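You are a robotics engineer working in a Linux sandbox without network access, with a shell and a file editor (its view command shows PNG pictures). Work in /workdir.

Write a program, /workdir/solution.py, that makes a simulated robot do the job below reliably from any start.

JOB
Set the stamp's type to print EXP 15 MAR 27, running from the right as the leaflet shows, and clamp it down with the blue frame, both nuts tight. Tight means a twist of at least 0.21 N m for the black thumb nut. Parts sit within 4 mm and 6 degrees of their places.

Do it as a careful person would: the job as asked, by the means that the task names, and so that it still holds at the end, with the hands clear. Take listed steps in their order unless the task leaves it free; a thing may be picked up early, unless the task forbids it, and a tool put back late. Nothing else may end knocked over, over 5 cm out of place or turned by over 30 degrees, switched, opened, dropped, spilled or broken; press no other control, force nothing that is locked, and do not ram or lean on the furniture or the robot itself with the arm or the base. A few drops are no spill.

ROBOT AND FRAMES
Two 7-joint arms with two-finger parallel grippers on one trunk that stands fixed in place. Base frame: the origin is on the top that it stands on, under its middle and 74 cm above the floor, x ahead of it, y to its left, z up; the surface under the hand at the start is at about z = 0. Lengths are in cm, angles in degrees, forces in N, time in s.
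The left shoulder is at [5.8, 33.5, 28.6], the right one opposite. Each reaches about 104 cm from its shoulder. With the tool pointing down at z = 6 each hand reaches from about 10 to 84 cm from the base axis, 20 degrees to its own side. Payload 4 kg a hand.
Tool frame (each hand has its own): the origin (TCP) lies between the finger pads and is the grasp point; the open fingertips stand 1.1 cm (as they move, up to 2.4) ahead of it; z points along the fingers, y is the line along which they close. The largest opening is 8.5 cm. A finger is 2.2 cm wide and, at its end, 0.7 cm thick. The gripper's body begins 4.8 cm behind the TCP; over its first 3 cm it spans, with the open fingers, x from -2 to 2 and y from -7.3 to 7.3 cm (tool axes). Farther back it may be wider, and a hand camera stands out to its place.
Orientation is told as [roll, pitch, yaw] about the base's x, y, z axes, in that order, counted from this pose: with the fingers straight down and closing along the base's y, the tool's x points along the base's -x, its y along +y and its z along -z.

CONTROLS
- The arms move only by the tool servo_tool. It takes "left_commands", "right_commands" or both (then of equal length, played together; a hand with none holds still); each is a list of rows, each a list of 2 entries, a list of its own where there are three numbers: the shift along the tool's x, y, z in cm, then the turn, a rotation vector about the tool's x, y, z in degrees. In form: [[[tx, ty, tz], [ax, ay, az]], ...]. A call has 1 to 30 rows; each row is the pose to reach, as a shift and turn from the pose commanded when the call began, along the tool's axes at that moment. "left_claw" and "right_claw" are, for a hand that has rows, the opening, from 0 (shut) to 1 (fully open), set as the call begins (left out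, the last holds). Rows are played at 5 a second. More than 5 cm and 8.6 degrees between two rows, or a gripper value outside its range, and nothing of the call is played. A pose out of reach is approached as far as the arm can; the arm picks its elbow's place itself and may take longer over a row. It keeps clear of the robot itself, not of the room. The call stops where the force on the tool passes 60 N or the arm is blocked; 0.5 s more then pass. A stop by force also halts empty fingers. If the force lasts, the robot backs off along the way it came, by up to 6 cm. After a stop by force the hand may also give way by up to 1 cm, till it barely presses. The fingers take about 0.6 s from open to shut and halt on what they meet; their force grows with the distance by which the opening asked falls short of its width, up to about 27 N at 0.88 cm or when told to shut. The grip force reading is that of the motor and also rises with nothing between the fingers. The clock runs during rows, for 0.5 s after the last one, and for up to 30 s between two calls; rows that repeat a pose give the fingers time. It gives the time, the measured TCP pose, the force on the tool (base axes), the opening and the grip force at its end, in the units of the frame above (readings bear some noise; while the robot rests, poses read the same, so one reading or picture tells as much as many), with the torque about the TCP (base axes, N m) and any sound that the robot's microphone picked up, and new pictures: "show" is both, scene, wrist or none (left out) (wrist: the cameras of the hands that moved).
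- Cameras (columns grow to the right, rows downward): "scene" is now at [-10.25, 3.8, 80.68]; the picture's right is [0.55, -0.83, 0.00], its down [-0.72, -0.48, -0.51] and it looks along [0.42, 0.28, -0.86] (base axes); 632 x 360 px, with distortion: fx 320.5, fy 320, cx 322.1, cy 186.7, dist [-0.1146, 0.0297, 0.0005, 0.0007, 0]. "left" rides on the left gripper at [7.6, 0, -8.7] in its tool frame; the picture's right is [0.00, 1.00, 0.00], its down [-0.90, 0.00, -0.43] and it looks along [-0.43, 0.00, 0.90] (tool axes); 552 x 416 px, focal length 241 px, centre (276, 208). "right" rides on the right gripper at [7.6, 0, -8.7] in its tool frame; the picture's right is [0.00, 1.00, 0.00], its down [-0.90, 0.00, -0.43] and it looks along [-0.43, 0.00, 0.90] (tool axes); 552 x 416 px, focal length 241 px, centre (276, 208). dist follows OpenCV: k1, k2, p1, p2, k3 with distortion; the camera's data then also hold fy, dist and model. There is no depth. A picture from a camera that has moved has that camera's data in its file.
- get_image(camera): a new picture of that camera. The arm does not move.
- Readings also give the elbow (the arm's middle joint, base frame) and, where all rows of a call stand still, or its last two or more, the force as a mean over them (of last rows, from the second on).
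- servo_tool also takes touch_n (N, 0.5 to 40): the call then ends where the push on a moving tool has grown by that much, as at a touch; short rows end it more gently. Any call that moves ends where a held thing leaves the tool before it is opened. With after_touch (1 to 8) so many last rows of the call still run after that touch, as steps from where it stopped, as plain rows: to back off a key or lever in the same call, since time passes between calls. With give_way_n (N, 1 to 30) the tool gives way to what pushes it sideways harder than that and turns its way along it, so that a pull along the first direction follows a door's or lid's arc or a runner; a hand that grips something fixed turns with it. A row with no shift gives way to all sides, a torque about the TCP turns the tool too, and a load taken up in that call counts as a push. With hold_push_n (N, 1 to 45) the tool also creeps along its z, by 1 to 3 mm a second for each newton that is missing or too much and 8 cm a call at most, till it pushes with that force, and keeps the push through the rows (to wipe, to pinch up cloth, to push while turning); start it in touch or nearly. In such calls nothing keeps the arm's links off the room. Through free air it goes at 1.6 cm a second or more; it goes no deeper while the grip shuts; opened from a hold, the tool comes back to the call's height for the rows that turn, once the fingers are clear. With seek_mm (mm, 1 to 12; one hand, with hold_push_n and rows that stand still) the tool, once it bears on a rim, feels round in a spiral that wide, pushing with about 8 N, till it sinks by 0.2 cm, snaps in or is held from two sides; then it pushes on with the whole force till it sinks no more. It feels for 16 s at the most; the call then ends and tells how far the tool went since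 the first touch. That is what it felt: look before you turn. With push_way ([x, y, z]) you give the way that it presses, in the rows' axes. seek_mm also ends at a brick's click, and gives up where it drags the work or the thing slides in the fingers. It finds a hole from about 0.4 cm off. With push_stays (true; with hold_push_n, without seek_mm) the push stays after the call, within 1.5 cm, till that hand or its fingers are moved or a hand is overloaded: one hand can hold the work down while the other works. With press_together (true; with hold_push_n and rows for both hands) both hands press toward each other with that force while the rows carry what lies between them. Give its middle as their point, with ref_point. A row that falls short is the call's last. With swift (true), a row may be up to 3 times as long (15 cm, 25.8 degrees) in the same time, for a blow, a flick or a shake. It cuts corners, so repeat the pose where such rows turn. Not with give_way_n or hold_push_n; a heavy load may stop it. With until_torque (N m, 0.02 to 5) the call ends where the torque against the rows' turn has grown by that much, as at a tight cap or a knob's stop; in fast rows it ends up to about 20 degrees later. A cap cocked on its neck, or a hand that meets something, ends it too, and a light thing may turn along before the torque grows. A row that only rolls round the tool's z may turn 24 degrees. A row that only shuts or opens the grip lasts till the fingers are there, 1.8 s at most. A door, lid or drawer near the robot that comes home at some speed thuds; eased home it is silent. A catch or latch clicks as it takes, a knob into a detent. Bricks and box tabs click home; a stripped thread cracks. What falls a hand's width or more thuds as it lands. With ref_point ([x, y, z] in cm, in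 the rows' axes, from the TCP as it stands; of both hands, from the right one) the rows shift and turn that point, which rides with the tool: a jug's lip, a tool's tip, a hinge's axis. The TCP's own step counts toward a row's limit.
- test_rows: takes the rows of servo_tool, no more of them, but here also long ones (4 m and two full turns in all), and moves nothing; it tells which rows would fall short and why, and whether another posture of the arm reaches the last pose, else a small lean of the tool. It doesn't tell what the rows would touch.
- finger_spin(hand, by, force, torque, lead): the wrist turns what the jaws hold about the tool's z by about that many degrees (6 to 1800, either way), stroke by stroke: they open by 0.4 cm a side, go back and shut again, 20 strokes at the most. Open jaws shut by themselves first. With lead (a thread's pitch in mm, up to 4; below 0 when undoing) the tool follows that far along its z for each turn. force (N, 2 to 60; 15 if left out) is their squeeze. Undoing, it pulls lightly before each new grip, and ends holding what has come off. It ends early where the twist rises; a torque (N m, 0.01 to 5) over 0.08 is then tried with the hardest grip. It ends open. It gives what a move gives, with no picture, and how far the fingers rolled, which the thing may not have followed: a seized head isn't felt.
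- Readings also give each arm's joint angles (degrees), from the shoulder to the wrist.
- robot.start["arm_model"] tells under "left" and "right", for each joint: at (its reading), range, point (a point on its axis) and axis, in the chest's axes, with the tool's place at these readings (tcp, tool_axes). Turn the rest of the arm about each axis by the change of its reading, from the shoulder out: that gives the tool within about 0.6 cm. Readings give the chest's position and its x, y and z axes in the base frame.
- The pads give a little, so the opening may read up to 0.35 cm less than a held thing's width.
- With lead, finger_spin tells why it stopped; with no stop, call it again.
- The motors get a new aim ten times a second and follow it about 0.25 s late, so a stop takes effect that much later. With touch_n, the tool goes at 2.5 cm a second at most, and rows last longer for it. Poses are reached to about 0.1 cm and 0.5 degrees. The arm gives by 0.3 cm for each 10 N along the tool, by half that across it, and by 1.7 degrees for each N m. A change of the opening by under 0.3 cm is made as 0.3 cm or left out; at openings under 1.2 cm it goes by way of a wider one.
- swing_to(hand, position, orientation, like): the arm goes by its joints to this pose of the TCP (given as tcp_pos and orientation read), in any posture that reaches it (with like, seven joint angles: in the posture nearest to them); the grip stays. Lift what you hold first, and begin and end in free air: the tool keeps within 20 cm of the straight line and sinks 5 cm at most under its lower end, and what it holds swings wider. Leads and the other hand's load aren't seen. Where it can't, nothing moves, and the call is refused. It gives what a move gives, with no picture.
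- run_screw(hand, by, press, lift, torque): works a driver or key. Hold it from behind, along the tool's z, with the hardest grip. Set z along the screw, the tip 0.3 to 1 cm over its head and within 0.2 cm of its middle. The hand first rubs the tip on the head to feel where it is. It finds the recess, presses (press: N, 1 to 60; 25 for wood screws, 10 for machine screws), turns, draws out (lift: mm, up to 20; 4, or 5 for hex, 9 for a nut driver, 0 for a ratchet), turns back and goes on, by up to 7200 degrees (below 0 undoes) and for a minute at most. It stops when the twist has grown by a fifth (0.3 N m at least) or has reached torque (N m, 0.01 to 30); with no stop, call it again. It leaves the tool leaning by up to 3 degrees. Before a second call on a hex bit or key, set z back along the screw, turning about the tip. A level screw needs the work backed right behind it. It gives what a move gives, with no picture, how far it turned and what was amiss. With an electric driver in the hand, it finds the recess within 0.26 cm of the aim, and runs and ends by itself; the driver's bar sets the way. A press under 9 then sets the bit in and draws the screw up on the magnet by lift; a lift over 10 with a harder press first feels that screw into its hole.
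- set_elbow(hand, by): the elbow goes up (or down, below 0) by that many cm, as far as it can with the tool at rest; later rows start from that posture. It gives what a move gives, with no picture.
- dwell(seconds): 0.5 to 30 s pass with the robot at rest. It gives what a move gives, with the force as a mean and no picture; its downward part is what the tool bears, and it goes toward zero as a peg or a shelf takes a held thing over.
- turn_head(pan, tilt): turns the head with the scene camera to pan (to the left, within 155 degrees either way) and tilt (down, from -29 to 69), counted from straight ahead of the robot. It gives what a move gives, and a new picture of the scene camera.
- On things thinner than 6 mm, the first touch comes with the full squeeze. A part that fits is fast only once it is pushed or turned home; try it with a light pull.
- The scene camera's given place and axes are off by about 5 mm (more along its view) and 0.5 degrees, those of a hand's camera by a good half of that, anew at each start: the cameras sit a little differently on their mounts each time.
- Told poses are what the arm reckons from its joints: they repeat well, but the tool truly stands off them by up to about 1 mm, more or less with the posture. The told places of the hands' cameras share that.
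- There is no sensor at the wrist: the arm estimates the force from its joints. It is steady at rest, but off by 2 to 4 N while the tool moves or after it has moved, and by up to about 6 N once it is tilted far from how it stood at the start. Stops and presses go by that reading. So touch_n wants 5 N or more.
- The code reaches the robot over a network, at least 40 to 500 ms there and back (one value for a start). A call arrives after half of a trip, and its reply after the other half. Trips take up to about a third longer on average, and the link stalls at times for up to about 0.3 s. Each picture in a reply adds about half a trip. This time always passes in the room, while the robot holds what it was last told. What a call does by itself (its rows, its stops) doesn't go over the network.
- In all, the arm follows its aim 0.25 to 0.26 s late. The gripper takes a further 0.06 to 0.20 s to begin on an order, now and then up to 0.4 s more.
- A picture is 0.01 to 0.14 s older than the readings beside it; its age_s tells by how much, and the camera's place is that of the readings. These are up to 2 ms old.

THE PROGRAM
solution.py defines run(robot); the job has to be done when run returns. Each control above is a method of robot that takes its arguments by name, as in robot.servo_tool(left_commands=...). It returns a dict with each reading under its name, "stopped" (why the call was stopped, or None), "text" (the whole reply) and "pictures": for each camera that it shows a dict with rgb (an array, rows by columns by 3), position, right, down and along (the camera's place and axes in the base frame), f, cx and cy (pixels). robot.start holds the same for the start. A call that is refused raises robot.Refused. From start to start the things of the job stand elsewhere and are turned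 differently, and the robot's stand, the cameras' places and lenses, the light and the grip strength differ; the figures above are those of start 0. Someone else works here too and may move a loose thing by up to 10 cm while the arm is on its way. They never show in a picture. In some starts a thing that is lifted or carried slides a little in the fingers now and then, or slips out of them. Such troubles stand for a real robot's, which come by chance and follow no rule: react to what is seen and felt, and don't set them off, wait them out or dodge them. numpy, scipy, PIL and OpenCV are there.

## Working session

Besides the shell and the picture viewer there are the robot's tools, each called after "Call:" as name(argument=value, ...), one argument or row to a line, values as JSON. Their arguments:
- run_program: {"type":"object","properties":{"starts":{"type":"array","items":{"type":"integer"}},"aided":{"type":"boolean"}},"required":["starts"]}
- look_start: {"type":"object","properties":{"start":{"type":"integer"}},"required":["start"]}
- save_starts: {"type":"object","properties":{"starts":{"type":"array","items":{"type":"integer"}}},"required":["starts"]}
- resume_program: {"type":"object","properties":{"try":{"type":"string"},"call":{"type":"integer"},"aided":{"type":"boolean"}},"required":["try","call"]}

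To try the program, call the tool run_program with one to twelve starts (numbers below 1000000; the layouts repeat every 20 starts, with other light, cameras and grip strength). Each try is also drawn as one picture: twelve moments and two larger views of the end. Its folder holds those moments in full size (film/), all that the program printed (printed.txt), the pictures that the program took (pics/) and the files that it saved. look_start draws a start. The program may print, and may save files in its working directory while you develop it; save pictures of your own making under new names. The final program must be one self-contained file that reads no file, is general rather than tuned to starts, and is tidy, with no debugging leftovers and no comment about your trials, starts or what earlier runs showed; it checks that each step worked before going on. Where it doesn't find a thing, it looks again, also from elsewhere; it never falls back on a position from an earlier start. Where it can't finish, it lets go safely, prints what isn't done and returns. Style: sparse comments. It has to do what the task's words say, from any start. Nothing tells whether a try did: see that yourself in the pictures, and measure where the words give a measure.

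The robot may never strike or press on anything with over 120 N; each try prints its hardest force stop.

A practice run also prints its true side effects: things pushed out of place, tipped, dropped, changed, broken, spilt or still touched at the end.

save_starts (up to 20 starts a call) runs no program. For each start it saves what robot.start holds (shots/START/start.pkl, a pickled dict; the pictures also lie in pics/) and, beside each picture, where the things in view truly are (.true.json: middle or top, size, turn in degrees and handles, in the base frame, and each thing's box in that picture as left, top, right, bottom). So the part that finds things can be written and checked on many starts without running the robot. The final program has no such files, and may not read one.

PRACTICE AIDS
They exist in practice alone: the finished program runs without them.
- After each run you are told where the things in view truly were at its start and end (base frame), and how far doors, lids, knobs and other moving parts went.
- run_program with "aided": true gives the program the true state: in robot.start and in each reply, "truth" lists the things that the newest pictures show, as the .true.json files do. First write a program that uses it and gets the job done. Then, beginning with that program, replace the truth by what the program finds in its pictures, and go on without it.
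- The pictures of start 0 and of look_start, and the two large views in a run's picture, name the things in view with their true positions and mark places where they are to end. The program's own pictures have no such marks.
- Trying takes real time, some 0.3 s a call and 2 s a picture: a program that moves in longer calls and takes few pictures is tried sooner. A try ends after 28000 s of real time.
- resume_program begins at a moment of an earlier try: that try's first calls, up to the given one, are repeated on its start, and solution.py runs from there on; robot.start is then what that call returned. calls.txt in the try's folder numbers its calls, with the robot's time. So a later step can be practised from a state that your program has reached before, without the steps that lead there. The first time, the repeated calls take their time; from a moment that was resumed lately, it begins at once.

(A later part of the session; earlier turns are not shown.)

```bash
cd /workdir/dev; cat b_see.py
```

```text
# ---------------------------------------------------------------- parts

def box(x0, x1, y0, y1, z0, z1):
    return np.array([(x, y, z) for x in (x0, x1) for y in (y0, y1) for z in (z0, z1)], float)


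def disc(radius, z0, z1, x=0.0, sides=20):
    angles = np.linspace(0, 2 * np.pi, sides, endpoint=False)
    return np.array([(x + radius * np.cos(a), radius * np.sin(a), z) for a in angles for z in (z0, z1)])


def ring(points):
    points = np.array(points, float)
    return list(zip(points, np.roll(points, -1, axis=0)))


def rectangle(x, y, z):
    return ring([(-x, -y, z), (x, -y, z), (x, y, z), (-x, y, z)])


def circle(radius, z, x=0.0, sides=20):
    return ring(disc(radius, z, z, x, sides)[::2])


def pieces(edges, length):
    """The edges cut into stretches of about that length, with small gaps between them."""
    stretches = []
    for a, b in np.array(edges, float):
        count = max(1, round(np.linalg.norm(b - a) / length))
        stretches += [[a + (b - a) * (k + s) / count for s in (0.12, 0.88)] for k in range(count)]
    return np.array(stretches)


class Shape:
    """Convex solids of one material, the edges that show on them, and the ways they can rest on a flat."""

    def __init__(self, solids, edges=(), material=None, rests=()):
        self.solids, self.edges, self.material = solids, edges, material
        self.rests = [np.eye(4), *rests]
        self.planes = [np.unique(ConvexHull(solid).equations.round(5), axis=0) for solid in solids]
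        self.corners = np.vstack(solids)
        self.size = np.ptp(self.corners, axis=0)
        self.middle = self.corners.min(axis=0) + self.size / 2
        self.radius = np.linalg.norm(self.corners - self.middle, axis=1).max()

    def standing(self, attitude, spot):
        """The pose with that attitude whose middle is over the spot and whose lowest corner is at its height."""
        middle = apply(attitude, self.middle)
        return shift(spot[0] - middle[0], spot[1] - middle[1], spot[2] - apply(attitude, self.corners)[:, 2].min()) @ attitude


class Part:
    def __init__(self, shape, pose, name=None):
        self.shape, self.pose, self.name = shape, pose, name

    def at(self, pose):
        return Part(self.shape, pose, self.name)

    @property
    def centre(self):
        return apply(self.pose, self.shape.middle)

    @property
    def corners(self):
        return apply(self.pose, self.shape.corners)

    @property
    def solids(self):
        return [apply(self.pose, solid) for solid in self.shape.solids]

    def distance(self, points):
        """How far the points are outside the part, at least; negative inside."""
        local = (points - self.pose[:3, 3]) @ self.pose[:3, :3]
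        return np.min([(local @ planes[:, :3].T + planes[:, 3]).max(axis=-1) for planes in self.shape.planes], axis=0)

    def hides(self, points, eye):
        points, eye = apply(inv(self.pose), points), apply(inv(self.pose), eye)
        hidden = np.zeros(len(points), bool)
        for planes in self.shape.planes:
            start, end = points @ planes[:, :3].T + planes[:, 3] + 0.02, planes[:, :3] @ eye + planes[:, 3] + 0.02
            crossing = start / np.where(np.abs(start - end) < 1e-9, 1e-9, start - end)
            enters = np.where(start > end, crossing, 0).max(axis=1)
            leaves = np.where(start > end, 1, crossing).min(axis=1)
            hidden |= np.maximum(enters, 0) < np.minimum(leaves, 1)
        return hidden


def clearance(points, things, enough=1.0):
    """The least distance from the points to the table and the things, or `enough` where it is more."""
    least = min(enough, points[:, 2].min())
    for thing in things:
        local = (points - thing.pose[:3, 3]) @ thing.pose[:3, :3]
        near = (np.abs(local - thing.shape.middle) < thing.shape.size / 2 + enough).all(axis=1)
        if near.any():
            least = min(least, thing.distance(points[near]).min())
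    return least


def type_shape(width, height):
    x = width / 2
    profile = [(-1.1, 0), (1.1, 0), (1.1, 1.2), (0.8, 1.2), (0.8, height), (-0.8, height), (-0.8, 1.2), (-1.1, 1.2)]
    edges = [edge for side in (-x, x) for edge in ring([(side, y, z) for y, z in profile])]
    edges += [((-x, y, z), (x, y, z)) for y, z in profile]
    rests = [turn(y=90), turn(x=90 + np.degrees(np.arctan2(0.3, height - 1.2))), turn(x=180)]
    return Shape([box(-x, x, -1.1, 1.1, 0, 1.2), box(-x, x, -0.8, 0.8, 0, height)], pieces(edges, 0.7), 'brass', rests)


def holder_shape():
    solids = [box(-12.2, 12.2, -3, 3, 0, 1.4), box(-11.8, -6.7, -2.3, 2.3, 0, 2.6), box(6.7, 11.8, -2.3, 2.3, 0, 2.6),
              box(-11.8, 11.8, -2.3, -1.15, 0, 2.6), box(-11.8, 11.8, 1.15, 2.3, 0, 2.6),
              disc(0.28, 2.6, STUD_TOP, -STUD, 8), disc(0.28, 2.6, STUD_TOP, STUD, 8)]
    edges = rectangle(12.2, 3, 1.4) + rectangle(11.8, 2.3, 2.6) + rectangle(6.7, 1.15, 2.6) + rectangle(6.7, 1.15, 1.4)
    edges += [((-6, -3, 0), (6, -3, 0)), ((-6, -2.3, 1.4), (6, -2.3, 1.4))]
    edges += [edge for x in (-6, 6) for edge in (((x, -3, 0), (x, -3, 1.4)), ((x, -2.3, 1.4), (x, -3, 1.4)))]
    return Shape(solids, pieces(edges, 1.0))


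def clamped_shape():
    """The holder with the frame on it."""
    top = pieces(rectangle(11.6, 2, NUT_SEAT) + rectangle(6.8, 0.9, NUT_SEAT), 0.7)
    return Shape(HOLDER.solids + [solid + [0, 0, FRAME_SEAT] for solid in FRAME.solids], np.r_[HOLDER.edges, top])


def frame_shape():
    solids = [box(-11.6, -6.8, -2, 2, 0, 0.5), box(6.8, 11.6, -2, 2, 0, 0.5),
              box(-11.6, 11.6, -2, -0.9, 0, 0.5), box(-11.6, 11.6, 0.9, 2, 0, 0.5)]
    edges = [edge for z in (0, 0.5) for edge in rectangle(11.6, 2, z) + rectangle(6.8, 0.9, z)]
    return Shape(solids, pieces(edges + circle(0.38, 0.5, -STUD, 6) + circle(0.38, 0.5, STUD, 6), 1.0), 'blue')


def nut_shape():
    edges = circle(1.385, 0.45) + circle(1.385, 1.4) + circle(0.93, 0, sides=14) + circle(0.35, 0, sides=6) + circle(0.35, 1.4, sides=6)
    return Shape([disc(1.4, 0.45, 1.4), disc(0.93, 0, 0.45)], pieces(edges, 1.0), 'black', [turn(y=90), turn(x=180)])


def tray_shape(x, y, fittings=()):
    rims = [rim * [s, s, 1] for rim in (box(x - 0.6, x, -y, y, 0, 1.2), box(-x, x, y - 0.6, y, 0, 1.2)) for s in (1, -1)]
    edges = [np.multiply(edge, [s, s, 1]) for s in (1, -1)
             for edge in (((x, 2 - y, 1.2), (x, y - 2, 1.2)), ((2 - x, y, 1.2), (x - 2, y, 1.2)))]
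    return Shape([box(-x, x, -y, y, 0, 0.6), *rims, *fittings], pieces(edges, 2.0), 'brown')


def pads_shape():
    """The outline that the pads of the open fingers show to the hand camera."""
    outline = np.array([(0.98, 5.03, -2.4), (0.98, 5.02, 0.95), (0.98, 4.21, 0.95), (-0.96, 4.21, 0.95), (-0.96, 4.21, -2.6)])
    edges = np.stack([outline[:-1], outline[1:]], axis=1)
    return Shape([box(-0.9, 0.9, 4.3, 4.9, -2, 0.9)], pieces(np.r_[edges, edges * [1, -1, 1]], 0.55))


def gripper_solids(opening):
    """Convex pieces of the gripper in the tool frame: pads first, then links and palm."""
    y, z = opening / 2, tip_length(opening)
    halves = [box(-1.1, 1.1, y, y + 0.75, z - 3.75, z),
              box(-0.7, 0.7, y + 0.7, y + 1.4, z - 3.75, z - 0.6),
              box(-1.4, 1.4, y, y + 2.0, z - 5.2, z - 3.6),
              np.r_[box(-2, 2, y - 0.1, y + 1.8, z - 5.6, z - 5.2), box(-2, 2, 0.6, 2.2, -8.6, -8)],
              np.r_[box(-1.4, 1.4, y + 1.2, y + 3.3, z - 5.6, z - 4.2), box(-1.4, 1.4, 3, 6.9, -8.6, -7.4)]]
    return [solid * [1, side, 1] for solid in halves for side in (1, -1)] + [box(-3, 3, -3.7, 3.7, -8.6, -6.0)]


STUD, STUD_TOP = 10.0, 4.8
SLOT_END, SLOT_FLOOR, FRAME_SEAT, NUT_SEAT, THREAD_START = 6.7, 1.4, 2.6, 3.1, 3.7
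HOLDER, FRAME, NUT, PADS = holder_shape(), frame_shape(), nut_shape(), pads_shape()
CLAMPED, STUD_END = clamped_shape(), Shape([disc(0.29, NUT_SEAT - 0.25, STUD_TOP - 0.15)], material='bare')
WORD, DIGIT, BLANK = type_shape(3.3, 2.6), type_shape(1.3, 2.6), type_shape(1.3, 2.3)
TYPE_TRAY = tray_shape(10, 9.5)
CLAMP_TRAY = tray_shape(13.5, 7.5, [box(x - 0.5, x + 0.5, -0.5, 5.5, 0, 1.8) for x in (-8, 8)])
SHAPES = {'brass': [WORD, DIGIT, BLANK], 'blue': [FRAME], 'black': [NUT]}


# ---------------------------------------------------------------- pictures

def ramp(value, low, high):
    return np.clip((value - low) / (high - low), 0, 1)


def round_kernel(size):
    return cv2.getStructuringElement(cv2.MORPH_ELLIPSE, (size, size))


class Blob:
    def __init__(self, outline):
        self.outline = outline
        self.area = cv2.contourArea(np.float32(outline[:, :2]))
        (x, y), (a, b), angle = cv2.minAreaRect(np.float32(outline[:, :2]))
        self.centre, self.length, self.width = np.array([x, y, outline[0, 2]]), max(a, b), min(a, b)
        self.pose = shift(x, y) @ turn(z=angle + 90 * (b > a))


class View:
    """A picture with its camera, and how much each pixel looks like each material."""

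    def __init__(self, picture, camera, tool=None, opening=None):
        self.rgb = picture['rgb'].astype(np.float32)
        self.size = np.array(self.rgb.shape[1::-1])
        self.focus = np.array([picture['f'], picture.get('fy', picture['f'])])
        self.middle = np.array([picture['cx'], picture['cy']]) - 0.5
        self.dist = np.array(picture.get('dist', [0.0] * 5))
        self.camera, self.eye = camera, camera[:3, 3]
        self.clear = np.ones(self.rgb.shape[:2], np.float32)
        if tool is not None:
            gripper = [self.project(apply(tool, solid)) for solid in gripper_solids(opening)]
            self.clear = cv2.erode(self.clear - (painted(gripper, self.size, fine=1) > 0), np.ones((5, 5)))
        soft = cv2.GaussianBlur(self.rgb, (0, 0), 0.7) + 3
        red, green, blue = np.moveaxis(np.log(soft / self.table_colour(soft)), 2, 0)
        warm, yellow, dark = red - green, green - blue, -np.maximum(red, blue)
        brass = np.minimum(ramp(yellow - 1.25 * warm, 0.05, 0.19), ramp(yellow, 0.08, 0.3))
        brass = np.maximum(brass, ramp(yellow - warm, 0.04, 0.1) * ramp(yellow, 0.13, 0.21) * ramp(green, -0.5, -0.25))
        cool = -warm - 0.5 * yellow
        bluish = np.maximum(ramp(cool, 0.1, 0.4), ramp(cool, 0.1, 0.21) * ramp(blue, -0.9, -0.55))
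        grey = (1 - ramp(warm, 0.05, 0.2)) * (1 - brass) * (1 - bluish)
        rim = cv2.erode(green, cv2.circle(np.zeros((17, 17), np.uint8), (8, 8), 8, 1))
        holes = ramp(rim - green, 0.2, 0.5) * (cv2.blur(grey, (19, 19)) > 0.6) * self.clear
        self.layers = {'brass': brass, 'blue': bluish, 'bare': 1 - bluish, 'red': ramp(warm - yellow, 0.15, 0.55),
                       'brown': np.minimum(ramp(warm, 0.08, 0.2), ramp(yellow, 0.06, 0.16)),
                       'dark': dark, 'black': grey * ramp(dark, 0.45, 0.85), 'hole': cv2.dilate(holes, round_kernel(17))}

    def table_colour(self, soft):
        pixels = soft[::4, ::4][self.clear[::4, ::4] > 0]
        for limit in (0.2, 0.1):
            tint = np.log(pixels / pixels[:, 1:2])
            middle = np.median(tint, axis=0) if limit < 0.2 else 0
            pixels = pixels[np.abs(tint - middle).max(axis=1) < limit]
        return np.median(pixels[pixels[:, 1] >= np.median(pixels[:, 1])], axis=0)

    def depth(self, points):
        return (np.asarray(points) - self.eye) @ self.camera[:3, 2]

    def project(self, points):
        local = (np.asarray(points) - self.eye) @ self.camera[:3, :3]
        flat = local[..., :2] / np.maximum(local[..., 2:], 0.5)
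        if self.dist.any():
            k1, k2, p1, p2, k3 = self.dist
            x, y = flat[..., 0], flat[..., 1]
            r2 = x * x + y * y
            gain = 1 + r2 * (k1 + r2 * (k2 + r2 * k3))
            flat = np.stack([x * gain + 2 * p1 * x * y + p2 * (r2 + 2 * x * x),
                             y * gain + 2 * p2 * x * y + p1 * (r2 + 2 * y * y)], axis=-1)
        return flat * self.focus + self.middle

    def meet(self, pixels, height):
        """Where the pixels' rays meet the level plane at that height."""
        flat = ((np.asarray(pixels, float) - self.middle) / self.focus).reshape(-1, 1, 2)
        flat = cv2.undistortPoints(flat, np.eye(3), self.dist)[:, 0]
        rays = np.c_[flat, np.ones(len(flat))] @ self.camera[:3, :3].T
        points = self.eye + rays * (height - self.eye[2]) / np.minimum(rays[:, 2:], -0.01)
        return points.reshape(np.shape(pixels)[:-1] + (3,))

    def sample(self, layer, points):
        """The layer's values where the points (a grid of them) show."""
        pixels = np.clip(self.project(points), -9, 9999).astype(np.float32)
        return cv2.remap(layer, pixels[..., 0], pixels[..., 1], cv2.INTER_LINEAR)

    def shows(self, points):
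        """Which points are in the picture and not behind the gripper."""
        return (self.depth(points) > 3) & (self.sample(self.clear, points[None])[0] > 0.99)

    def blobs(self, materials, height, least, known=()):
        """The blobs of these materials, of at least that area, that the known parts don't explain."""
        mask = (np.max([self.layers[material] for material in materials], axis=0) * self.clear > 0.45).astype(np.uint8)
        if known:
            covered = painted([self.project(solid) for part in known for solid in part.solids], self.size, fine=1)
            mask[cv2.dilate(covered, round_kernel(5)) > 0] = 0
        outlines = cv2.findContours(cv2.morphologyEx(mask, cv2.MORPH_CLOSE, round_kernel(3)), cv2.RETR_EXTERNAL, cv2.CHAIN_APPROX_NONE)[0]
        blobs = [Blob(self.meet(outline[:, 0], height)) for outline in outlines if len(outline) > 5]
        return [blob for blob in blobs if blob.area >= least]

    def overlooks(self, point, margin):
        """Whether the picture shows the point steeply from above, with some of its surroundings."""
        sight = self.eye - point
        around = point + margin * np.array([(1, 0, 0), (-1, 0, 0), (0, 1, 0), (0, -1, 0)])
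        return sight[2] > 0.72 * np.linalg.norm(sight) and self.shows(around).all()

    def edges_near(self, a, b, reach):
        """For stretches from pixel a to pixel b: a point on the nearest real edge, its normal and its strength."""
        length = np.linalg.norm(b - a, axis=1)
        normal = (b - a)[:, ::-1] * [-1, 1] / np.maximum(length, 1e-6)[:, None]
        offsets = np.arange(-reach - 3, reach + 3.1, 0.25)
        along = a[:, None] + (b - a)[:, None] * np.linspace(0.05, 0.95, 8)[:, None]
        grid = (along[:, :, None] + normal[:, None, None] * offsets[:, None]).reshape(-1, len(offsets), 2)
        profile = cv2.remap(self.rgb, *np.moveaxis(grid.astype(np.float32), 2, 0), cv2.INTER_CUBIC,
                            borderMode=cv2.BORDER_REPLICATE).reshape(len(a), 8, -1, 3).mean(axis=1)
        slope = gaussian_filter1d(4 * np.linalg.norm(gaussian_filter1d(profile, 2, axis=1, order=1), axis=2), 2, axis=1)
        peaks = (slope[:, 1:-1] >= slope[:, :-2]) & (slope[:, 1:-1] > slope[:, 2:]) & (np.abs(offsets[1:-1]) <= reach)
        merit = peaks * np.sqrt(slope[:, 1:-1]) * np.exp(-(offsets[1:-1] / reach) ** 2)
        best = merit.argmax(axis=1) + 1
        before, peak, after = (slope[np.arange(len(a)), best + k] for k in (-1, 0, 1))
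        offset = offsets[best] + 0.125 * np.clip((before - after) / np.minimum(before - 2 * peak + after, -1e-9), -2, 2)
        strength = (merit.max(axis=1) > 0) * ramp(peak, 1.5, 9.5) * np.sqrt(np.minimum(1, length / 8))
        return (a + b) / 2 + normal * offset[:, None], normal, strength


def painted(outlines, size, fine=4):
    """The share of each pixel that the hulls of these sets of pixels cover."""
    canvas = np.zeros((size[1] * fine, size[0] * fine), np.uint8)
    for pixels in outlines:
        corners = np.round(np.clip((pixels + 0.5) * fine - 0.5, -2e4, 2e4) * 8).astype(np.int32)
        cv2.fillConvexPoly(canvas, cv2.convexHull(corners), 255, shift=3)
    return cv2.resize(canvas, tuple(size), interpolation=cv2.INTER_AREA) / np.float32(255)


class Patch:
    """A small map of the blob of one material that a view shows at a point."""

    def __init__(self, view, material, point, radius, others):
        self.view, self.size = view, 48 if radius < 6 else 96
        ball = np.clip(view.project(point + radius * np.r_[np.eye(3), -np.eye(3)]), 0, view.size)
        self.step = max(np.ptp(ball, axis=0).max() / self.size, 0.1)
        self.corner = (ball.min(axis=0) + ball.max(axis=0) - self.step * (self.size - 1)) / 2
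        self.pixels = (self.corner + self.step * np.indices((self.size, self.size)).T).astype(np.float32)
        self.found, self.weight = self.taken(view.layers[material]), self.taken(view.clear)
        level = view.meet(self.pixels, point[2]).reshape(-1, 3)
        for other in others:
            if np.linalg.norm(other.centre - point) < other.shape.radius + 2 * radius:
                alike = other.shape.material == material
                mask = self.cover(other) > 0 if alike else other.hides(level, view.eye).reshape(self.size, -1)
                self.weight *= 1 - cv2.dilate(mask.astype(np.float32), round_kernel(3))
        middle = (view.project(point) - self.corner) / self.step
        if radius < 6:
            tight, wide = (cv2.morphologyEx(self.found * self.weight, cv2.MORPH_CLOSE, round_kernel(k)) for k in (3, 9))
            self.found = np.maximum(tight, np.minimum(wide, 2 * self.taken(view.layers['black']) + tight))
            self.found *= self.nearest_blob(cv2.morphologyEx(self.found * self.weight, cv2.MORPH_OPEN, round_kernel(3)), middle)
        else:
            # A long part may show in several blobs, so the farther ones count neither for nor against it.
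            self.weight = np.maximum(self.weight, self.found * self.taken(view.clear))
            self.weight *= 1 - self.found * (1 - self.nearest_blob(self.found * self.weight, middle))
        if material == 'black' and (inside := self.found * self.weight > 0.5).any():
            # The paler pixels may be the part's shadow as well as its glare, so they count for little.
            dark = self.taken(view.layers['dark'])
            self.weight *= 1 - 0.9 * np.minimum(1, 3 * self.found) * (1 - ramp(dark / np.percentile(dark[inside], 75), 0.72, 0.88))

    def taken(self, layer):
        return cv2.remap(cv2.GaussianBlur(layer, (0, 0), 0.4 * self.step), self.pixels, None, cv2.INTER_LINEAR)

    @staticmethod
    def nearest_blob(shares, pixel):
        count, labels, stats, middles = cv2.connectedComponentsWithStats((shares > 0.5).astype(np.uint8))
        if count < 2:
            return 1
        nearest = 1 + np.argmin(np.linalg.norm(middles[1:] - pixel, axis=1) - np.sqrt(stats[1:, 4]))
        return cv2.dilate((labels == nearest).astype(np.uint8), round_kernel(5))

    def cover(self, part):
        return painted([(self.view.project(solid) - self.corner) / self.step for solid in part.solids], [self.size] * 2)

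    def footprint(self, height):
        return self.view.meet(self.pixels[::2, ::2][(self.found * self.weight)[::2, ::2] > 0.5], height)

    def centroid(self):
        mass = self.found * self.weight + 1e-6
        return (self.pixels * mass[..., None]).sum(axis=(0, 1)) / mass.sum()


# ---------------------------------------------------------------- fitting

LEVEL = (1, 1, 0.01, 0.01, 0.01, 10)
LOOSE = (1, 1, 1, 20, 20, 20)


def nudged(part, step, pivot=None):
    pivot = part.centre if pivot is None else pivot
    return part.at(shift(*(pivot + step[:3])) @ turn(*step[3:]) @ shift(*-pivot) @ part.pose)


def improve(errors, step, spread, probe, scale):
    """One robust Gauss-Newton round on a pose step whose expected size is `spread`."""
    now = errors(step)
    slopes = np.zeros((len(now), 6))
    for k in np.flatnonzero(np.array(spread) > 0.02):
        change = np.eye(6)[k] * probe[k // 3]
        slopes[:, k] = (errors(step + change) - errors(step - change)) / (2 * change[k])
    weighted = slopes.T / (1 + (now / scale) ** 2)
    prior = np.diag(1 / np.square(spread))
    return step - np.linalg.solve(weighted @ slopes + prior, weighted @ now + prior @ step)


def fit_edges(views, part, spread, reaches=(3, 2, 1.5), others=(), pivot=None):
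    """Moves the part till its edges lie on those in the views; also tells the share that do."""
    step, found = np.zeros(6), []

    def errors(step):
        middles = apply(nudged(part, step, pivot).pose, part.shape.edges.mean(axis=1))
        return np.concatenate([((view.project(middles[shown]) - point) * normal).sum(axis=1) * strength
                               for view, shown, point, normal, strength in found]) / 0.5

    for reach in reaches:
        current, found = nudged(part, step, pivot), []
        ends = apply(current.pose, part.shape.edges).reshape(-1, 3)
        for view in views:
            shown = view.shows(ends)
            for blocker in [current, *others]:
                if np.linalg.norm(blocker.centre - current.centre) < blocker.shape.radius + part.shape.radius + 3:
                    shown &= ~blocker.hides(ends, view.eye)
            shown = shown.reshape(-1, 2).all(axis=1)
            if shown.any():
                pixels = view.project(ends.reshape(-1, 2, 3)[shown])
                found.append((view, shown, *view.edges_near(pixels[:, 0], pixels[:, 1], reach)))
        if not found:
            return part, 0.0
        for _ in range(3):
            step = improve(errors, step, spread, (0.01, 0.1), reach / 2)
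    strength = np.concatenate([item[4] for item in found])
    near = np.abs(errors(step)) * 0.5 < 0.8 * strength
    return nudged(part, step, pivot), float(np.sum(strength * near) / (len(strength) + 3))


def overlap(patches, part, stray=1.0):
    """How well the part's outline and the patches' blobs agree, from 0 to 1; `stray` weighs what lies outside it."""
    covers = [patch.cover(part) for patch in patches]
    both = sum((np.minimum(cover, patch.found) * patch.weight).sum() for cover, patch in zip(covers, patches))
    either = sum(((cover + stray * np.maximum(patch.found - cover, 0)) * patch.weight).sum() for cover, patch in zip(covers, patches))
    return both / (either + 2)


def fit_outline(patches, part, spread, rounds=5):
    def errors(step):
        moved = nudged(part, step)
        return np.concatenate([cv2.GaussianBlur((patch.cover(moved) - patch.found) * patch.weight, (0, 0), 1.0).ravel()
                               for patch in patches]) / 0.25

    step = np.zeros(6)
    for _ in range(rounds):
        step = improve(errors, step, spread, (0.15, 10 / part.shape.radius), 4.0)
    return nudged(part, step)


def floors_under(points, things):
    """The heights of the surfaces that lie under a fair share of the points."""
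    columns = np.stack(np.broadcast_arrays(points[:, :1], points[:, 1:2], np.arange(0, 4.1, 0.1)), axis=2)
    tops = np.zeros(len(points), int)
    for thing in things:
        if np.linalg.norm(points - thing.centre, axis=1).min() < thing.shape.radius:
            tops = np.maximum(tops, ((thing.distance(columns) < 0.03) * np.arange(columns.shape[1])).max(axis=1))
    counts = np.bincount(tops)
    return [0.1 * k for k in np.argsort(-counts)[:3] if counts[k] > 0.04 * len(points)]


def crossing(patches, guess):
    """The point that the patches' blobs show, near the guess in height."""
    heights = guess[2] + np.arange(-1.5, 3, 0.1)
    points = np.array([[patch.view.meet(pixel, z) for z in heights] for patch in patches for pixel in [patch.centroid()]])
    return points.mean(axis=0)[np.argmin(points.var(axis=0).sum(axis=1) + 0.001 * (heights - guess[2]) ** 2)]
```

```bash
cd /workdir/dev; cat b2_read.py c_plan.py
```

```text
# ---------------------------------------------------------------- telling the parts

def glyphs(names, drawing):
    """Bitmaps of 0.1 cm a cell, mirrored as they stand on the type."""
    rows = [line.split() for line in drawing.strip().splitlines()]
    cells = [np.float32([[cell == '.' for cell in row[k][::-1]] for row in rows]) for k in range(len(names))]
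    return {name: cv2.GaussianBlur(np.pad(bitmap, 1, constant_values=1), (0, 0), 0.6) for name, bitmap in zip(names, cells)}


GLYPH_HEIGHT = 2.72
GLYPHS = {WORD: glyphs(['EXP', 'MAR', 'APR'], """
    #########.###....###.#######.. ###....###.....##.....######.. ....###....#######...######...
    #########..###..###..########. ###....###....####....#######. ...#####...########..#######..
    ###........###..###..###..#### ####..####....####....##...### ...#####...##...###..##...###.
    ###.........######...###...### ####..####....####....##...### ...##.##...##....##..##...###.
    ###..........####....###...### ####..####...######...##...### ..###.###..##...###..##...###.
    ########.....####....###..#### ##.####.##...##..##...#######. ..##...##..########..#######..
    ########.....####....########. ##.####.##...##..##...######.. ..##...##..#######...######...
    ###..........####....#######.. ##.####.##..########..##.###.. .#########.##........##.###...
    ###.........######...###...... ##..##..##..########..##..###. .#########.##........##..###..
    ###........###..###..###...... ##..##..##..##....##..##..###. .##.....##.##........##..###..
    ###........###..###..###...... ##......##.###....###.##...### ###.....#####........##...###.
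    #########.###....###.###...... ##......##.##......##.##...### ##.......####........##...###.
    #########.###....###.###...... ##......##.##......##.##....## ##.......####........##....###
    """), DIGIT: glyphs(['1', '2', '4', '5', '7', '8'], """
    ...###... ..#####.. ....####. .#######. ######### ..#####..
    .#####... .#######. ....####. .#######. ######### .#######.
    ######... .##...### ...#####. .##...... ......### .##...##.
    ...###... .##...### ...#####. .##...... ......##. ###...###
    ...###... ......##. ..##.###. .#####... .....###. .##...##.
    ...###... .....###. .###.###. ########. .....##.. ..#####..
    ...###... ....###.. .##..###. ###..###. ....###.. ..#####..
    ...###... ...###... ##...###. ......### ....##... .##...##.
    ...###... ..###.... ######### ......### ...###... ###...###
    ...###... .###..... ######### ##....### ...###... ###...###
    ...###... .##...... .....###. ###..###. ...##.... ###...###
    ######### ######### .....###. .#######. ..###.... .#######.
    ######### ######### .....###. ..####... ..###.... ..#####..
    """)}


def top_face(view, part, height, margin):
    """The top of a piece of type as a square-on picture; None where it doesn't show."""
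    x, y = part.shape.size[0] / 2 + margin, 0.8 + margin
    grid = np.stack(np.broadcast_arrays(np.arange(-x, x + 0.01, 0.1), np.arange(y, -y - 0.01, -0.1)[:, None], height), axis=2)
    sight = view.eye - part.centre
    if sight @ part.pose[:3, 2] < 0.55 * np.linalg.norm(sight) or not view.shows(apply(part.pose, [[0, 0, height]]))[0]:
        return None
    return view.sample(view.rgb, apply(part.pose, grid))[..., :2].mean(axis=2)


def ink(face):
    """How much of a face is dark strokes; the edge of a shadow doesn't count."""
    return cv2.morphologyEx(face, cv2.MORPH_BLACKHAT, np.ones((5, 5))).mean() / face.mean()


def read(views, part):
    """The piece named and turned as its top reads, and how sure that is (None where the top doesn't show)."""
    height, margin = (2.3, -0.2) if part.shape is BLANK else (GLYPH_HEIGHT, 0.2)
    faces = [face for view in views if (face := top_face(view, part, height, margin)) is not None]
    if not faces:
        return part, None
    if part.shape is BLANK:
        sure = 1 - 10 * np.mean([ink(face) for face in faces])
        return Part(BLANK, part.pose, 'blank' if sure > 0.55 else part.name), sure
    readings = []
    for (name, bitmap), half_turns in product(GLYPHS[part.shape].items(), (0, 1)):
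        match = np.mean([cv2.matchTemplate(face, np.rot90(bitmap, 2 * half_turns).copy(), cv2.TM_CCOEFF_NORMED).max()
                         * ramp(ink(face[3:-3, 3:-3]), 0.015, 0.045) for face in faces])
        expected = name == part.name and not half_turns
        readings.append((match + 0.12 * expected, match, name, half_turns))
    score, sure, name, half_turns = max(readings)
    if score < 0.65:
        return Part(part.shape, part.pose), sure
    return Part(part.shape, part.pose @ turn(z=180 * half_turns), name), sure


def lettered(view, shape, spot, margin=1.0):
    """The upright piece near the spot whose lettering fits the picture best."""
    best = (-1, None)
    for yaw in range(0, 360, 10):
        part = Part(shape, shift(*spot) @ turn(z=yaw))
        face = top_face(view, part, GLYPH_HEIGHT, margin)
        for bitmap in GLYPHS[shape].values() if face is not None else ():
            match = cv2.matchTemplate(face, bitmap, cv2.TM_CCOEFF_NORMED)
            _, sure, _, (column, row) = cv2.minMaxLoc(match)
            if sure > best[0]:
                best = sure, part.at(part.pose @ shift(0.1 * column - 0.05 * (match.shape[1] - 1), 0.05 * (len(match) - 1) - 0.1 * row))
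    return [best[1]] if best[0] > 0.65 else []


BORE = cv2.GaussianBlur(np.float32(np.hypot(*np.indices((17, 17)) - 8) > 3.4), (0, 0), 0.8)


def bore(view, top, reach):
    """The point near the given one, level with it, that looks most like a nut's hole; and how much it does."""
    steps = np.arange(-0.8 - reach, 0.81 + reach, 0.1)
    grid = top + np.stack(np.broadcast_arrays(steps, steps[:, None], 0), axis=2)
    match = cv2.matchTemplate(view.sample(view.rgb, grid).mean(axis=2), BORE, cv2.TM_CCOEFF_NORMED)
    _, sure, _, (column, row) = cv2.minMaxLoc(match)
    return grid[row + 8, column + 8], sure


def bored(view, spot, others):
    """The nut near the spot, upright and upturned, if a hole shows there and the floor is at that height."""
    hole, sure = bore(view, np.add(spot, [0, 0, 1.4]), 1.8)
    if sure < 0.6 or spot[2] not in floors_under(hole + disc(0.8, 0, 0), others):
        return []
    return [Part(NUT, NUT.standing(rest, (*hole[:2], spot[2]))) for rest in NUT.rests[::2]]


def settle(views, patches, part, spread, others):
    """Fits the part's edges from a near pose; gives it with a merit of about 1 for a true find."""
    twists = (0, -9, 9) if part.shape.material == 'brass' else (0,)
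    fits = [fit_edges(views, nudged(part, np.array([0, 0, 0, 0, 0, twist])), spread, others=others) for twist in twists]
    part, support = max(fits, key=lambda fit: fit[1])
    merit = overlap(patches, part)
    if part.shape.material == 'brass':
        part, sure = read(views, part)
        if sure is not None and part.shape is BLANK:
            merit += 0.4 * min(sure - 0.55, 0.05)
        elif sure is not None:
            merit = max(merit, 3 * sure - 1.7) + 0.4 * (sure - 0.55)
    elif part.shape is NUT and abs(part.pose[2, 2]) > 0.95:
        # A nut's shadow looks as black as itself and its top may glare, so a clear hole counts in place of the outline.
        sure = np.mean([bore(view, part.centre + [0, 0, 0.7], 0.1)[1] for view in views])
        merit = max(merit, 0.85 * ramp(sure, 0.5, 0.85) * max(overlap(patches, part, stray=0.1), ramp(support, 0.2, 0.6)))
    return part, merit + 0.3 * support


def resting_guesses(patches, shape, rest, floor):
    """The two most likely headings of a part that rests in this way."""
    height = apply(shape.standing(rest, (0, 0, floor)), shape.middle)[2]
    x, y, _ = np.mean([patch.view.meet(patch.centroid(), height) for patch in patches], axis=0)
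    lengthwise = bearing(Blob(patches[0].footprint(height)).pose[:, 0])
    turned = [Part(shape, shape.standing(turn(z=lengthwise + yaw) @ rest, (x, y, floor))) for yaw in range(0, 360, 15)]
    turned.sort(key=lambda part: -overlap(patches, part))
    _, across, up = turned[0].pose[:3, :3].T
    unlike = [part for part in turned if min(abs(part.pose[:3, 1] @ across), part.pose[:3, 2] @ up) < 0.75]
    slides = [shift(x=share * shape.radius) for share in (0, -0.15, 0.15, -0.3, 0.3, -0.45, 0.45)]
    return [max((part.at(part.pose @ slide) for slide in slides), key=lambda slid: overlap(patches, slid))
            for part in turned[:1] + unlike[:1]]


def eased_out(part, others):
    """The part shifted by a little, so that it cuts least into the table and the things."""
    outline = apply(part.pose, part.shape.edges.reshape(-1, 3))
    steps = np.array(list(product(np.arange(-0.2, 0.21, 0.1), np.arange(-0.2, 0.21, 0.1), np.arange(0, 0.31, 0.05))))
    step = max(steps, key=lambda step: min(0, clearance(outline + step, others)) - 0.3 * np.linalg.norm(step))
    return part.at(shift(*step) @ part.pose)


def recognise(views, shapes, point, others):
    """The part that best explains the blob at the point, and its merit."""
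    radius = max(shape.radius for shape in shapes) + 1.2
    patches = [Patch(view, shapes[0].material, point, radius, others) for view in views if view.shows(point[None])[0]]
    patches = [patch for patch in patches if (patch.found * patch.weight > 0.5).sum() > 30]
    if not patches:
        return None, 0.0
    centre = crossing(patches, point)
    floors = floors_under(np.vstack([patch.footprint(centre[2]) for patch in patches]), others)
    guesses = [part for shape in shapes for rest in shape.rests for floor in floors
               for part in resting_guesses(patches, shape, rest, floor)]
    guesses.sort(key=lambda part: -overlap(patches, part))
    guesses = [fit_outline(patches, part, LEVEL) for part in guesses[:9]]
    guesses += [part for shape in shapes if shape in GLYPHS for floor in floors
                for part in lettered(patches[0].view, shape, (*point[:2], floor))]
    guesses += [part for floor in {0, *floors} if NUT in shapes for part in bored(patches[0].view, (*point[:2], floor), others)]
    fits = sorted((settle(views, patches, part, LEVEL, others) for part in guesses), key=lambda fit: -fit[1])
    if len(patches) > 1:
        attitudes = [turn(z=yaw) @ turn(*np.multiply(axis, tilt)) for yaw in range(0, 360, 30)
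                     for axis in ((1, 0), (0, 1)) for tilt in (30, 60, 135)]
        leaning = [Part(shape, shift(*centre) @ attitude @ shift(*-shape.middle)) for shape in shapes for attitude in attitudes]
        leaning.sort(key=lambda part: -overlap(patches, part))
        rolls = [(fits[0][0], 35), (fits[0][0], -35)] + [(part, 0) for part, _ in fits[:3]]
        for part in leaning[:3] + [nudged(part, np.r_[centre - part.centre, roll * part.pose[:3, 0]]) for part, roll in rolls]:
            part, merit = settle(views, patches, fit_outline(patches, part, LOOSE, rounds=8), LOOSE, others)
            afloat = abs(clearance(apply(part.pose, part.shape.edges.reshape(-1, 3)), others))
            fits.append((eased_out(part, others), merit - 0.06 - 0.4 * max(0, afloat - 0.2)))
    return max(fits, key=lambda fit: fit[1])


def calibrated_mount(picture, told):
    """The hand camera's pose on the tool, from where it sees the open pads; and how well those fit."""
    view, fits = View(picture, told), []
    for offset in sorted(product((0, -0.35, 0.35), repeat=3), key=lambda offset: np.abs(offset).sum()):
        pads, _ = fit_edges([view], Part(PADS, shift(*offset)), [0.3] * 6, (10, 6, 4, 3, 2, 1.5), pivot=view.eye)
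        fits.append(fit_edges([view], Part(PADS, shift(*pads.pose[:3, 3])), [0.3] * 6, (4, 3, 2, 1.5, 1.5), pivot=view.eye))
        if fits[-1][1] > 0.78:
            break
    pads, support = max(fits, key=lambda fit: fit[1])
    return inv(pads.pose) @ told if support > 0.65 else told, support


def told_camera(picture):
    camera = shift(*picture['position'])
    camera[:3, :3] = Rotation.from_matrix(np.transpose([picture['right'], picture['down'], picture['along']])).as_matrix()
    return camera


# ---------------------------------------------------------------- grips and plans

TRAVEL, CARRY = 8.7, 6.0  # heights of the empty hand's TCP and of a carried part's lowest corner
Grip = namedtuple('Grip', 'pose width cost')
Plan = namedtuple('Plan', 'hand grip goal opening')


def grip_at(tips, width, cost):
    """The grip whose shut fingertips have this pose in the part's frame."""
    return Grip(tips @ DOWN @ shift(z=-tip_length(width)), width, cost)


def top_grips(shape):
    """Grips from above that leave room to put the part into its place."""
    grips = []
    for lean, flip in product(range(-24, 25, 3), (0, 180)):
        cos, sin = np.cos(np.radians(lean)), np.sin(np.radians(lean))
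        attitude, corner = turn(y=-lean) @ turn(z=flip), 1.1 * abs(sin)
        if shape is FRAME:
            grips += [grip_at(shift(x, 0, z + corner * (z > 0)) @ attitude, 4.0, abs(lean) + abs(x) + 10 * (z + 0.3))
                      for x in (0, -4, 4) for z in (-0.3, 0.12)]
        elif shape is NUT:
            grips += [grip_at(turn(z=yaw) @ shift(z=0.35 + corner) @ attitude, 2.75, abs(lean)) for yaw in (0, 45, 90, 135)]
        else:
            # The pads must not overhang toward the piece that was set before.
            x = min(0, shape.size[0] / 2 - 0.15 - 1.1 * cos - 1.45 * max(0, -sin / cos))
            grips.append(grip_at(shift(x, 0, 1.45 + corner) @ attitude, 1.6, abs(lean)))
    return grips


def rescue_grips(frame):
    """Attitudes to set a badly lying frame down in, each with its grips: on the width, on a rail or on the faces."""
    roll = bearing(frame.pose[2, [2, 1]])
    up, roll = np.copysign(1, roll), abs(roll)

    def grips(holds, slant):
        return [grip_at(shift(x, y, z + 0.02 * abs(lean)) @ turn(x=-up * slant) @ turn(y=lean) @ turn(z=flip), width,
                        abs(x) + abs(lean) + 4 * abs(y) - 2 * up * y)
                for (x, y, z, width), lean, flip in product(holds, range(-12, 13, 4), (0, 180))]

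    places = (0, -4, 4, -8, 8, -10.4, 10.4)
    if roll > 45:
        # Set down at a slant, it tips flat once the fingers open.
        yield turn(x=62 * up), grips([(x, up * y, 0.25, 0.5) for x in places for y in (0.8, 1.3)], min(90, roll + 28))
        return
    for slant in sorted({max(0, roll - 28), min(roll, 24)}):
        holds = [(x, y, 0.12 - 0.01 * slant, 1.1) for x in (0, -2.5, 2.5, -5, 5) for y in (-1.45, 1.45)]
        yield turn(x=up * slant), grips(holds + [(x, 0, 0.12, 4.0) for x in places if slant == 0], slant)


def faces(shape):
    """Pairs of opposite faces: their middle, with y from one to the other, and how far apart they are."""
    width, _, height = shape.size
    if shape is NUT:
        return [(shift(z=0.9) @ turn(z=yaw), 2.75) for yaw in (0, 45, 90, 135)] + [(shift(z=0.7) @ turn(x=90), 1.4)]
    return [(shift(z=0.6 + height / 2), 1.6), (shift(z=0.6), 2.2),
            (shift(z=height / 2) @ turn(z=90), width), (shift(z=height / 2) @ turn(x=90), height)]


def workable(T):
    return T[2, 2] < -0.45 and abs(T[2, 1]) < 0.55


WRIST = Shape([box(2, 10.8, -4.6, 4.6, -13, -7.3), disc(4.6, -26, -8.6, sides=8), disc(7, -37, -26, sides=8)])


@lru_cache(maxsize=None)
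def hand_points(opening):
    """Points all over the gripper, its camera and the wrist, in the tool frame."""
    solids = gripper_solids(opening) + WRIST.solids
    points = list(solids)
    for k, solid in enumerate(solids):
        pairs = {tuple(sorted(pair)) for face in ConvexHull(solid).simplices for pair in zip(face, np.roll(face, 1))}
        points.append(pieces(solid[np.array(list(pairs))], 0.9 if k < 4 else 2.5 if k < 11 else 5.0).reshape(-1, 3))
    return np.vstack(points)


def finger_room(T, width, things, margin):
    """How much wider than the part the fingers can open at this pose."""
    room, way_down = 0.0, [over(T, T[2, 3] + height) for height in ((0, 1, 2, 3) if abs(T[2, 1]) > 0.1 else (0,))]
    for slack in (0.3, 1.4, 2.8, 4.0):
        if any(clearance(apply(pose, hand_points(round(width + slack, 1))), things) < margin for pose in way_down):
            break
        room = slack
    if room and things and Part(WRIST, T).distance(np.vstack([thing.corners for thing in things])).min() < 0.3:
        return 0.0
    return room


def turning_grips(part, attitude, things, margin):
    """Grips that suit the part both as it lies and when it is set down in that attitude."""
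    shape, grips = part.shape, []
    own, set_down = [Part(shape, shift(z=50))], shape.standing(attitude, (0, 0, 0))
    holds = sorted(product((0.8, 0.5, 0.25, 0.0, -0.2), (0, -0.5, 0.5)), key=lambda hold: abs(hold[1]) / 3 - hold[0])
    for (face, width), lean, flip in product(faces(shape), np.arange(0, 360, 7.5), (0, 180)):
        centred = face @ turn(y=lean) @ turn(z=flip)
        ends = [pose @ centred @ DOWN for pose in (part.pose, set_down)]
        if not all(map(workable, ends)):
            continue
        shut = hand_points(round(width + 0.3, 1))
        for depth, side in holds:
            cost = 10 * (0.8 - depth) + 3 * abs(side) + sum(tilt(T @ DOWN) ** 2 for T in ends) / 800
            grip = grip_at(centred @ shift(side, 0, -depth), width, cost)
            if (apply(set_down @ grip.pose, shut)[:, 2].min() > 0.2 and clearance(apply(own[0].pose @ grip.pose, shut), own) > 0.08
                    and finger_room(part.pose @ grip.pose, width, things, margin) > 1):
                grips.append(grip)
                break
    return grips


def lifted(part, grip, height=CARRY):
    """The tool pose that holds the part at carrying height over this place."""
    T = part.pose @ grip.pose
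    return raised(T, max(height - part.corners[:, 2].min(), TRAVEL - T[2, 3], 1.5))


def effort(hand, T):
    return max(hand.strain(T), hand.strain(over(T, TRAVEL + 1))) if workable(T) else np.inf


def plans(hands, busy, part, grips, goals, things, margin=0.1):
    """Ways to move the part to one of the goals (pairs of a pose and a cost), the easiest first."""
    takes, widest = [], 1.4 if part.shape is FRAME else 2.8
    for grip in grips:
        T = part.pose @ grip.pose
        efforts = [(effort(hand, T) + 3 * (hand is not busy), hand) for hand in hands]
        if min(cost for cost, _ in efforts) < np.inf and (room := finger_room(T, grip.width, things, margin)) > 1:
            takes += [(cost + grip.cost + 8 / room, hand, grip, min(room, widest)) for cost, hand in efforts if cost < np.inf]
    takes.sort(key=lambda take: take[0])
    options = [(cost + extra + effort(hand, goal @ grip.pose), Plan(hand, grip, goal, grip.width + room))
               for cost, hand, grip, room in takes[:max(30, 3000 // max(1, len(goals)))] for goal, extra in goals]
    for cost, plan in sorted(options, key=lambda option: option[0]):
        if cost == np.inf:
            return
        way = plan.hand.between(lifted(part, plan.grip), lifted(part.at(plan.goal), plan.grip), np.linspace(0, 1, 7))
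        load = apply(inv(plan.grip.pose), part.shape.edges.reshape(-1, 3))
        if (finger_room(plan.goal @ plan.grip.pose, plan.grip.width, things, 0.1) > 1
                and all(clearance(apply(T, load), things) > 0.3 for T in way)):
            yield plan
```

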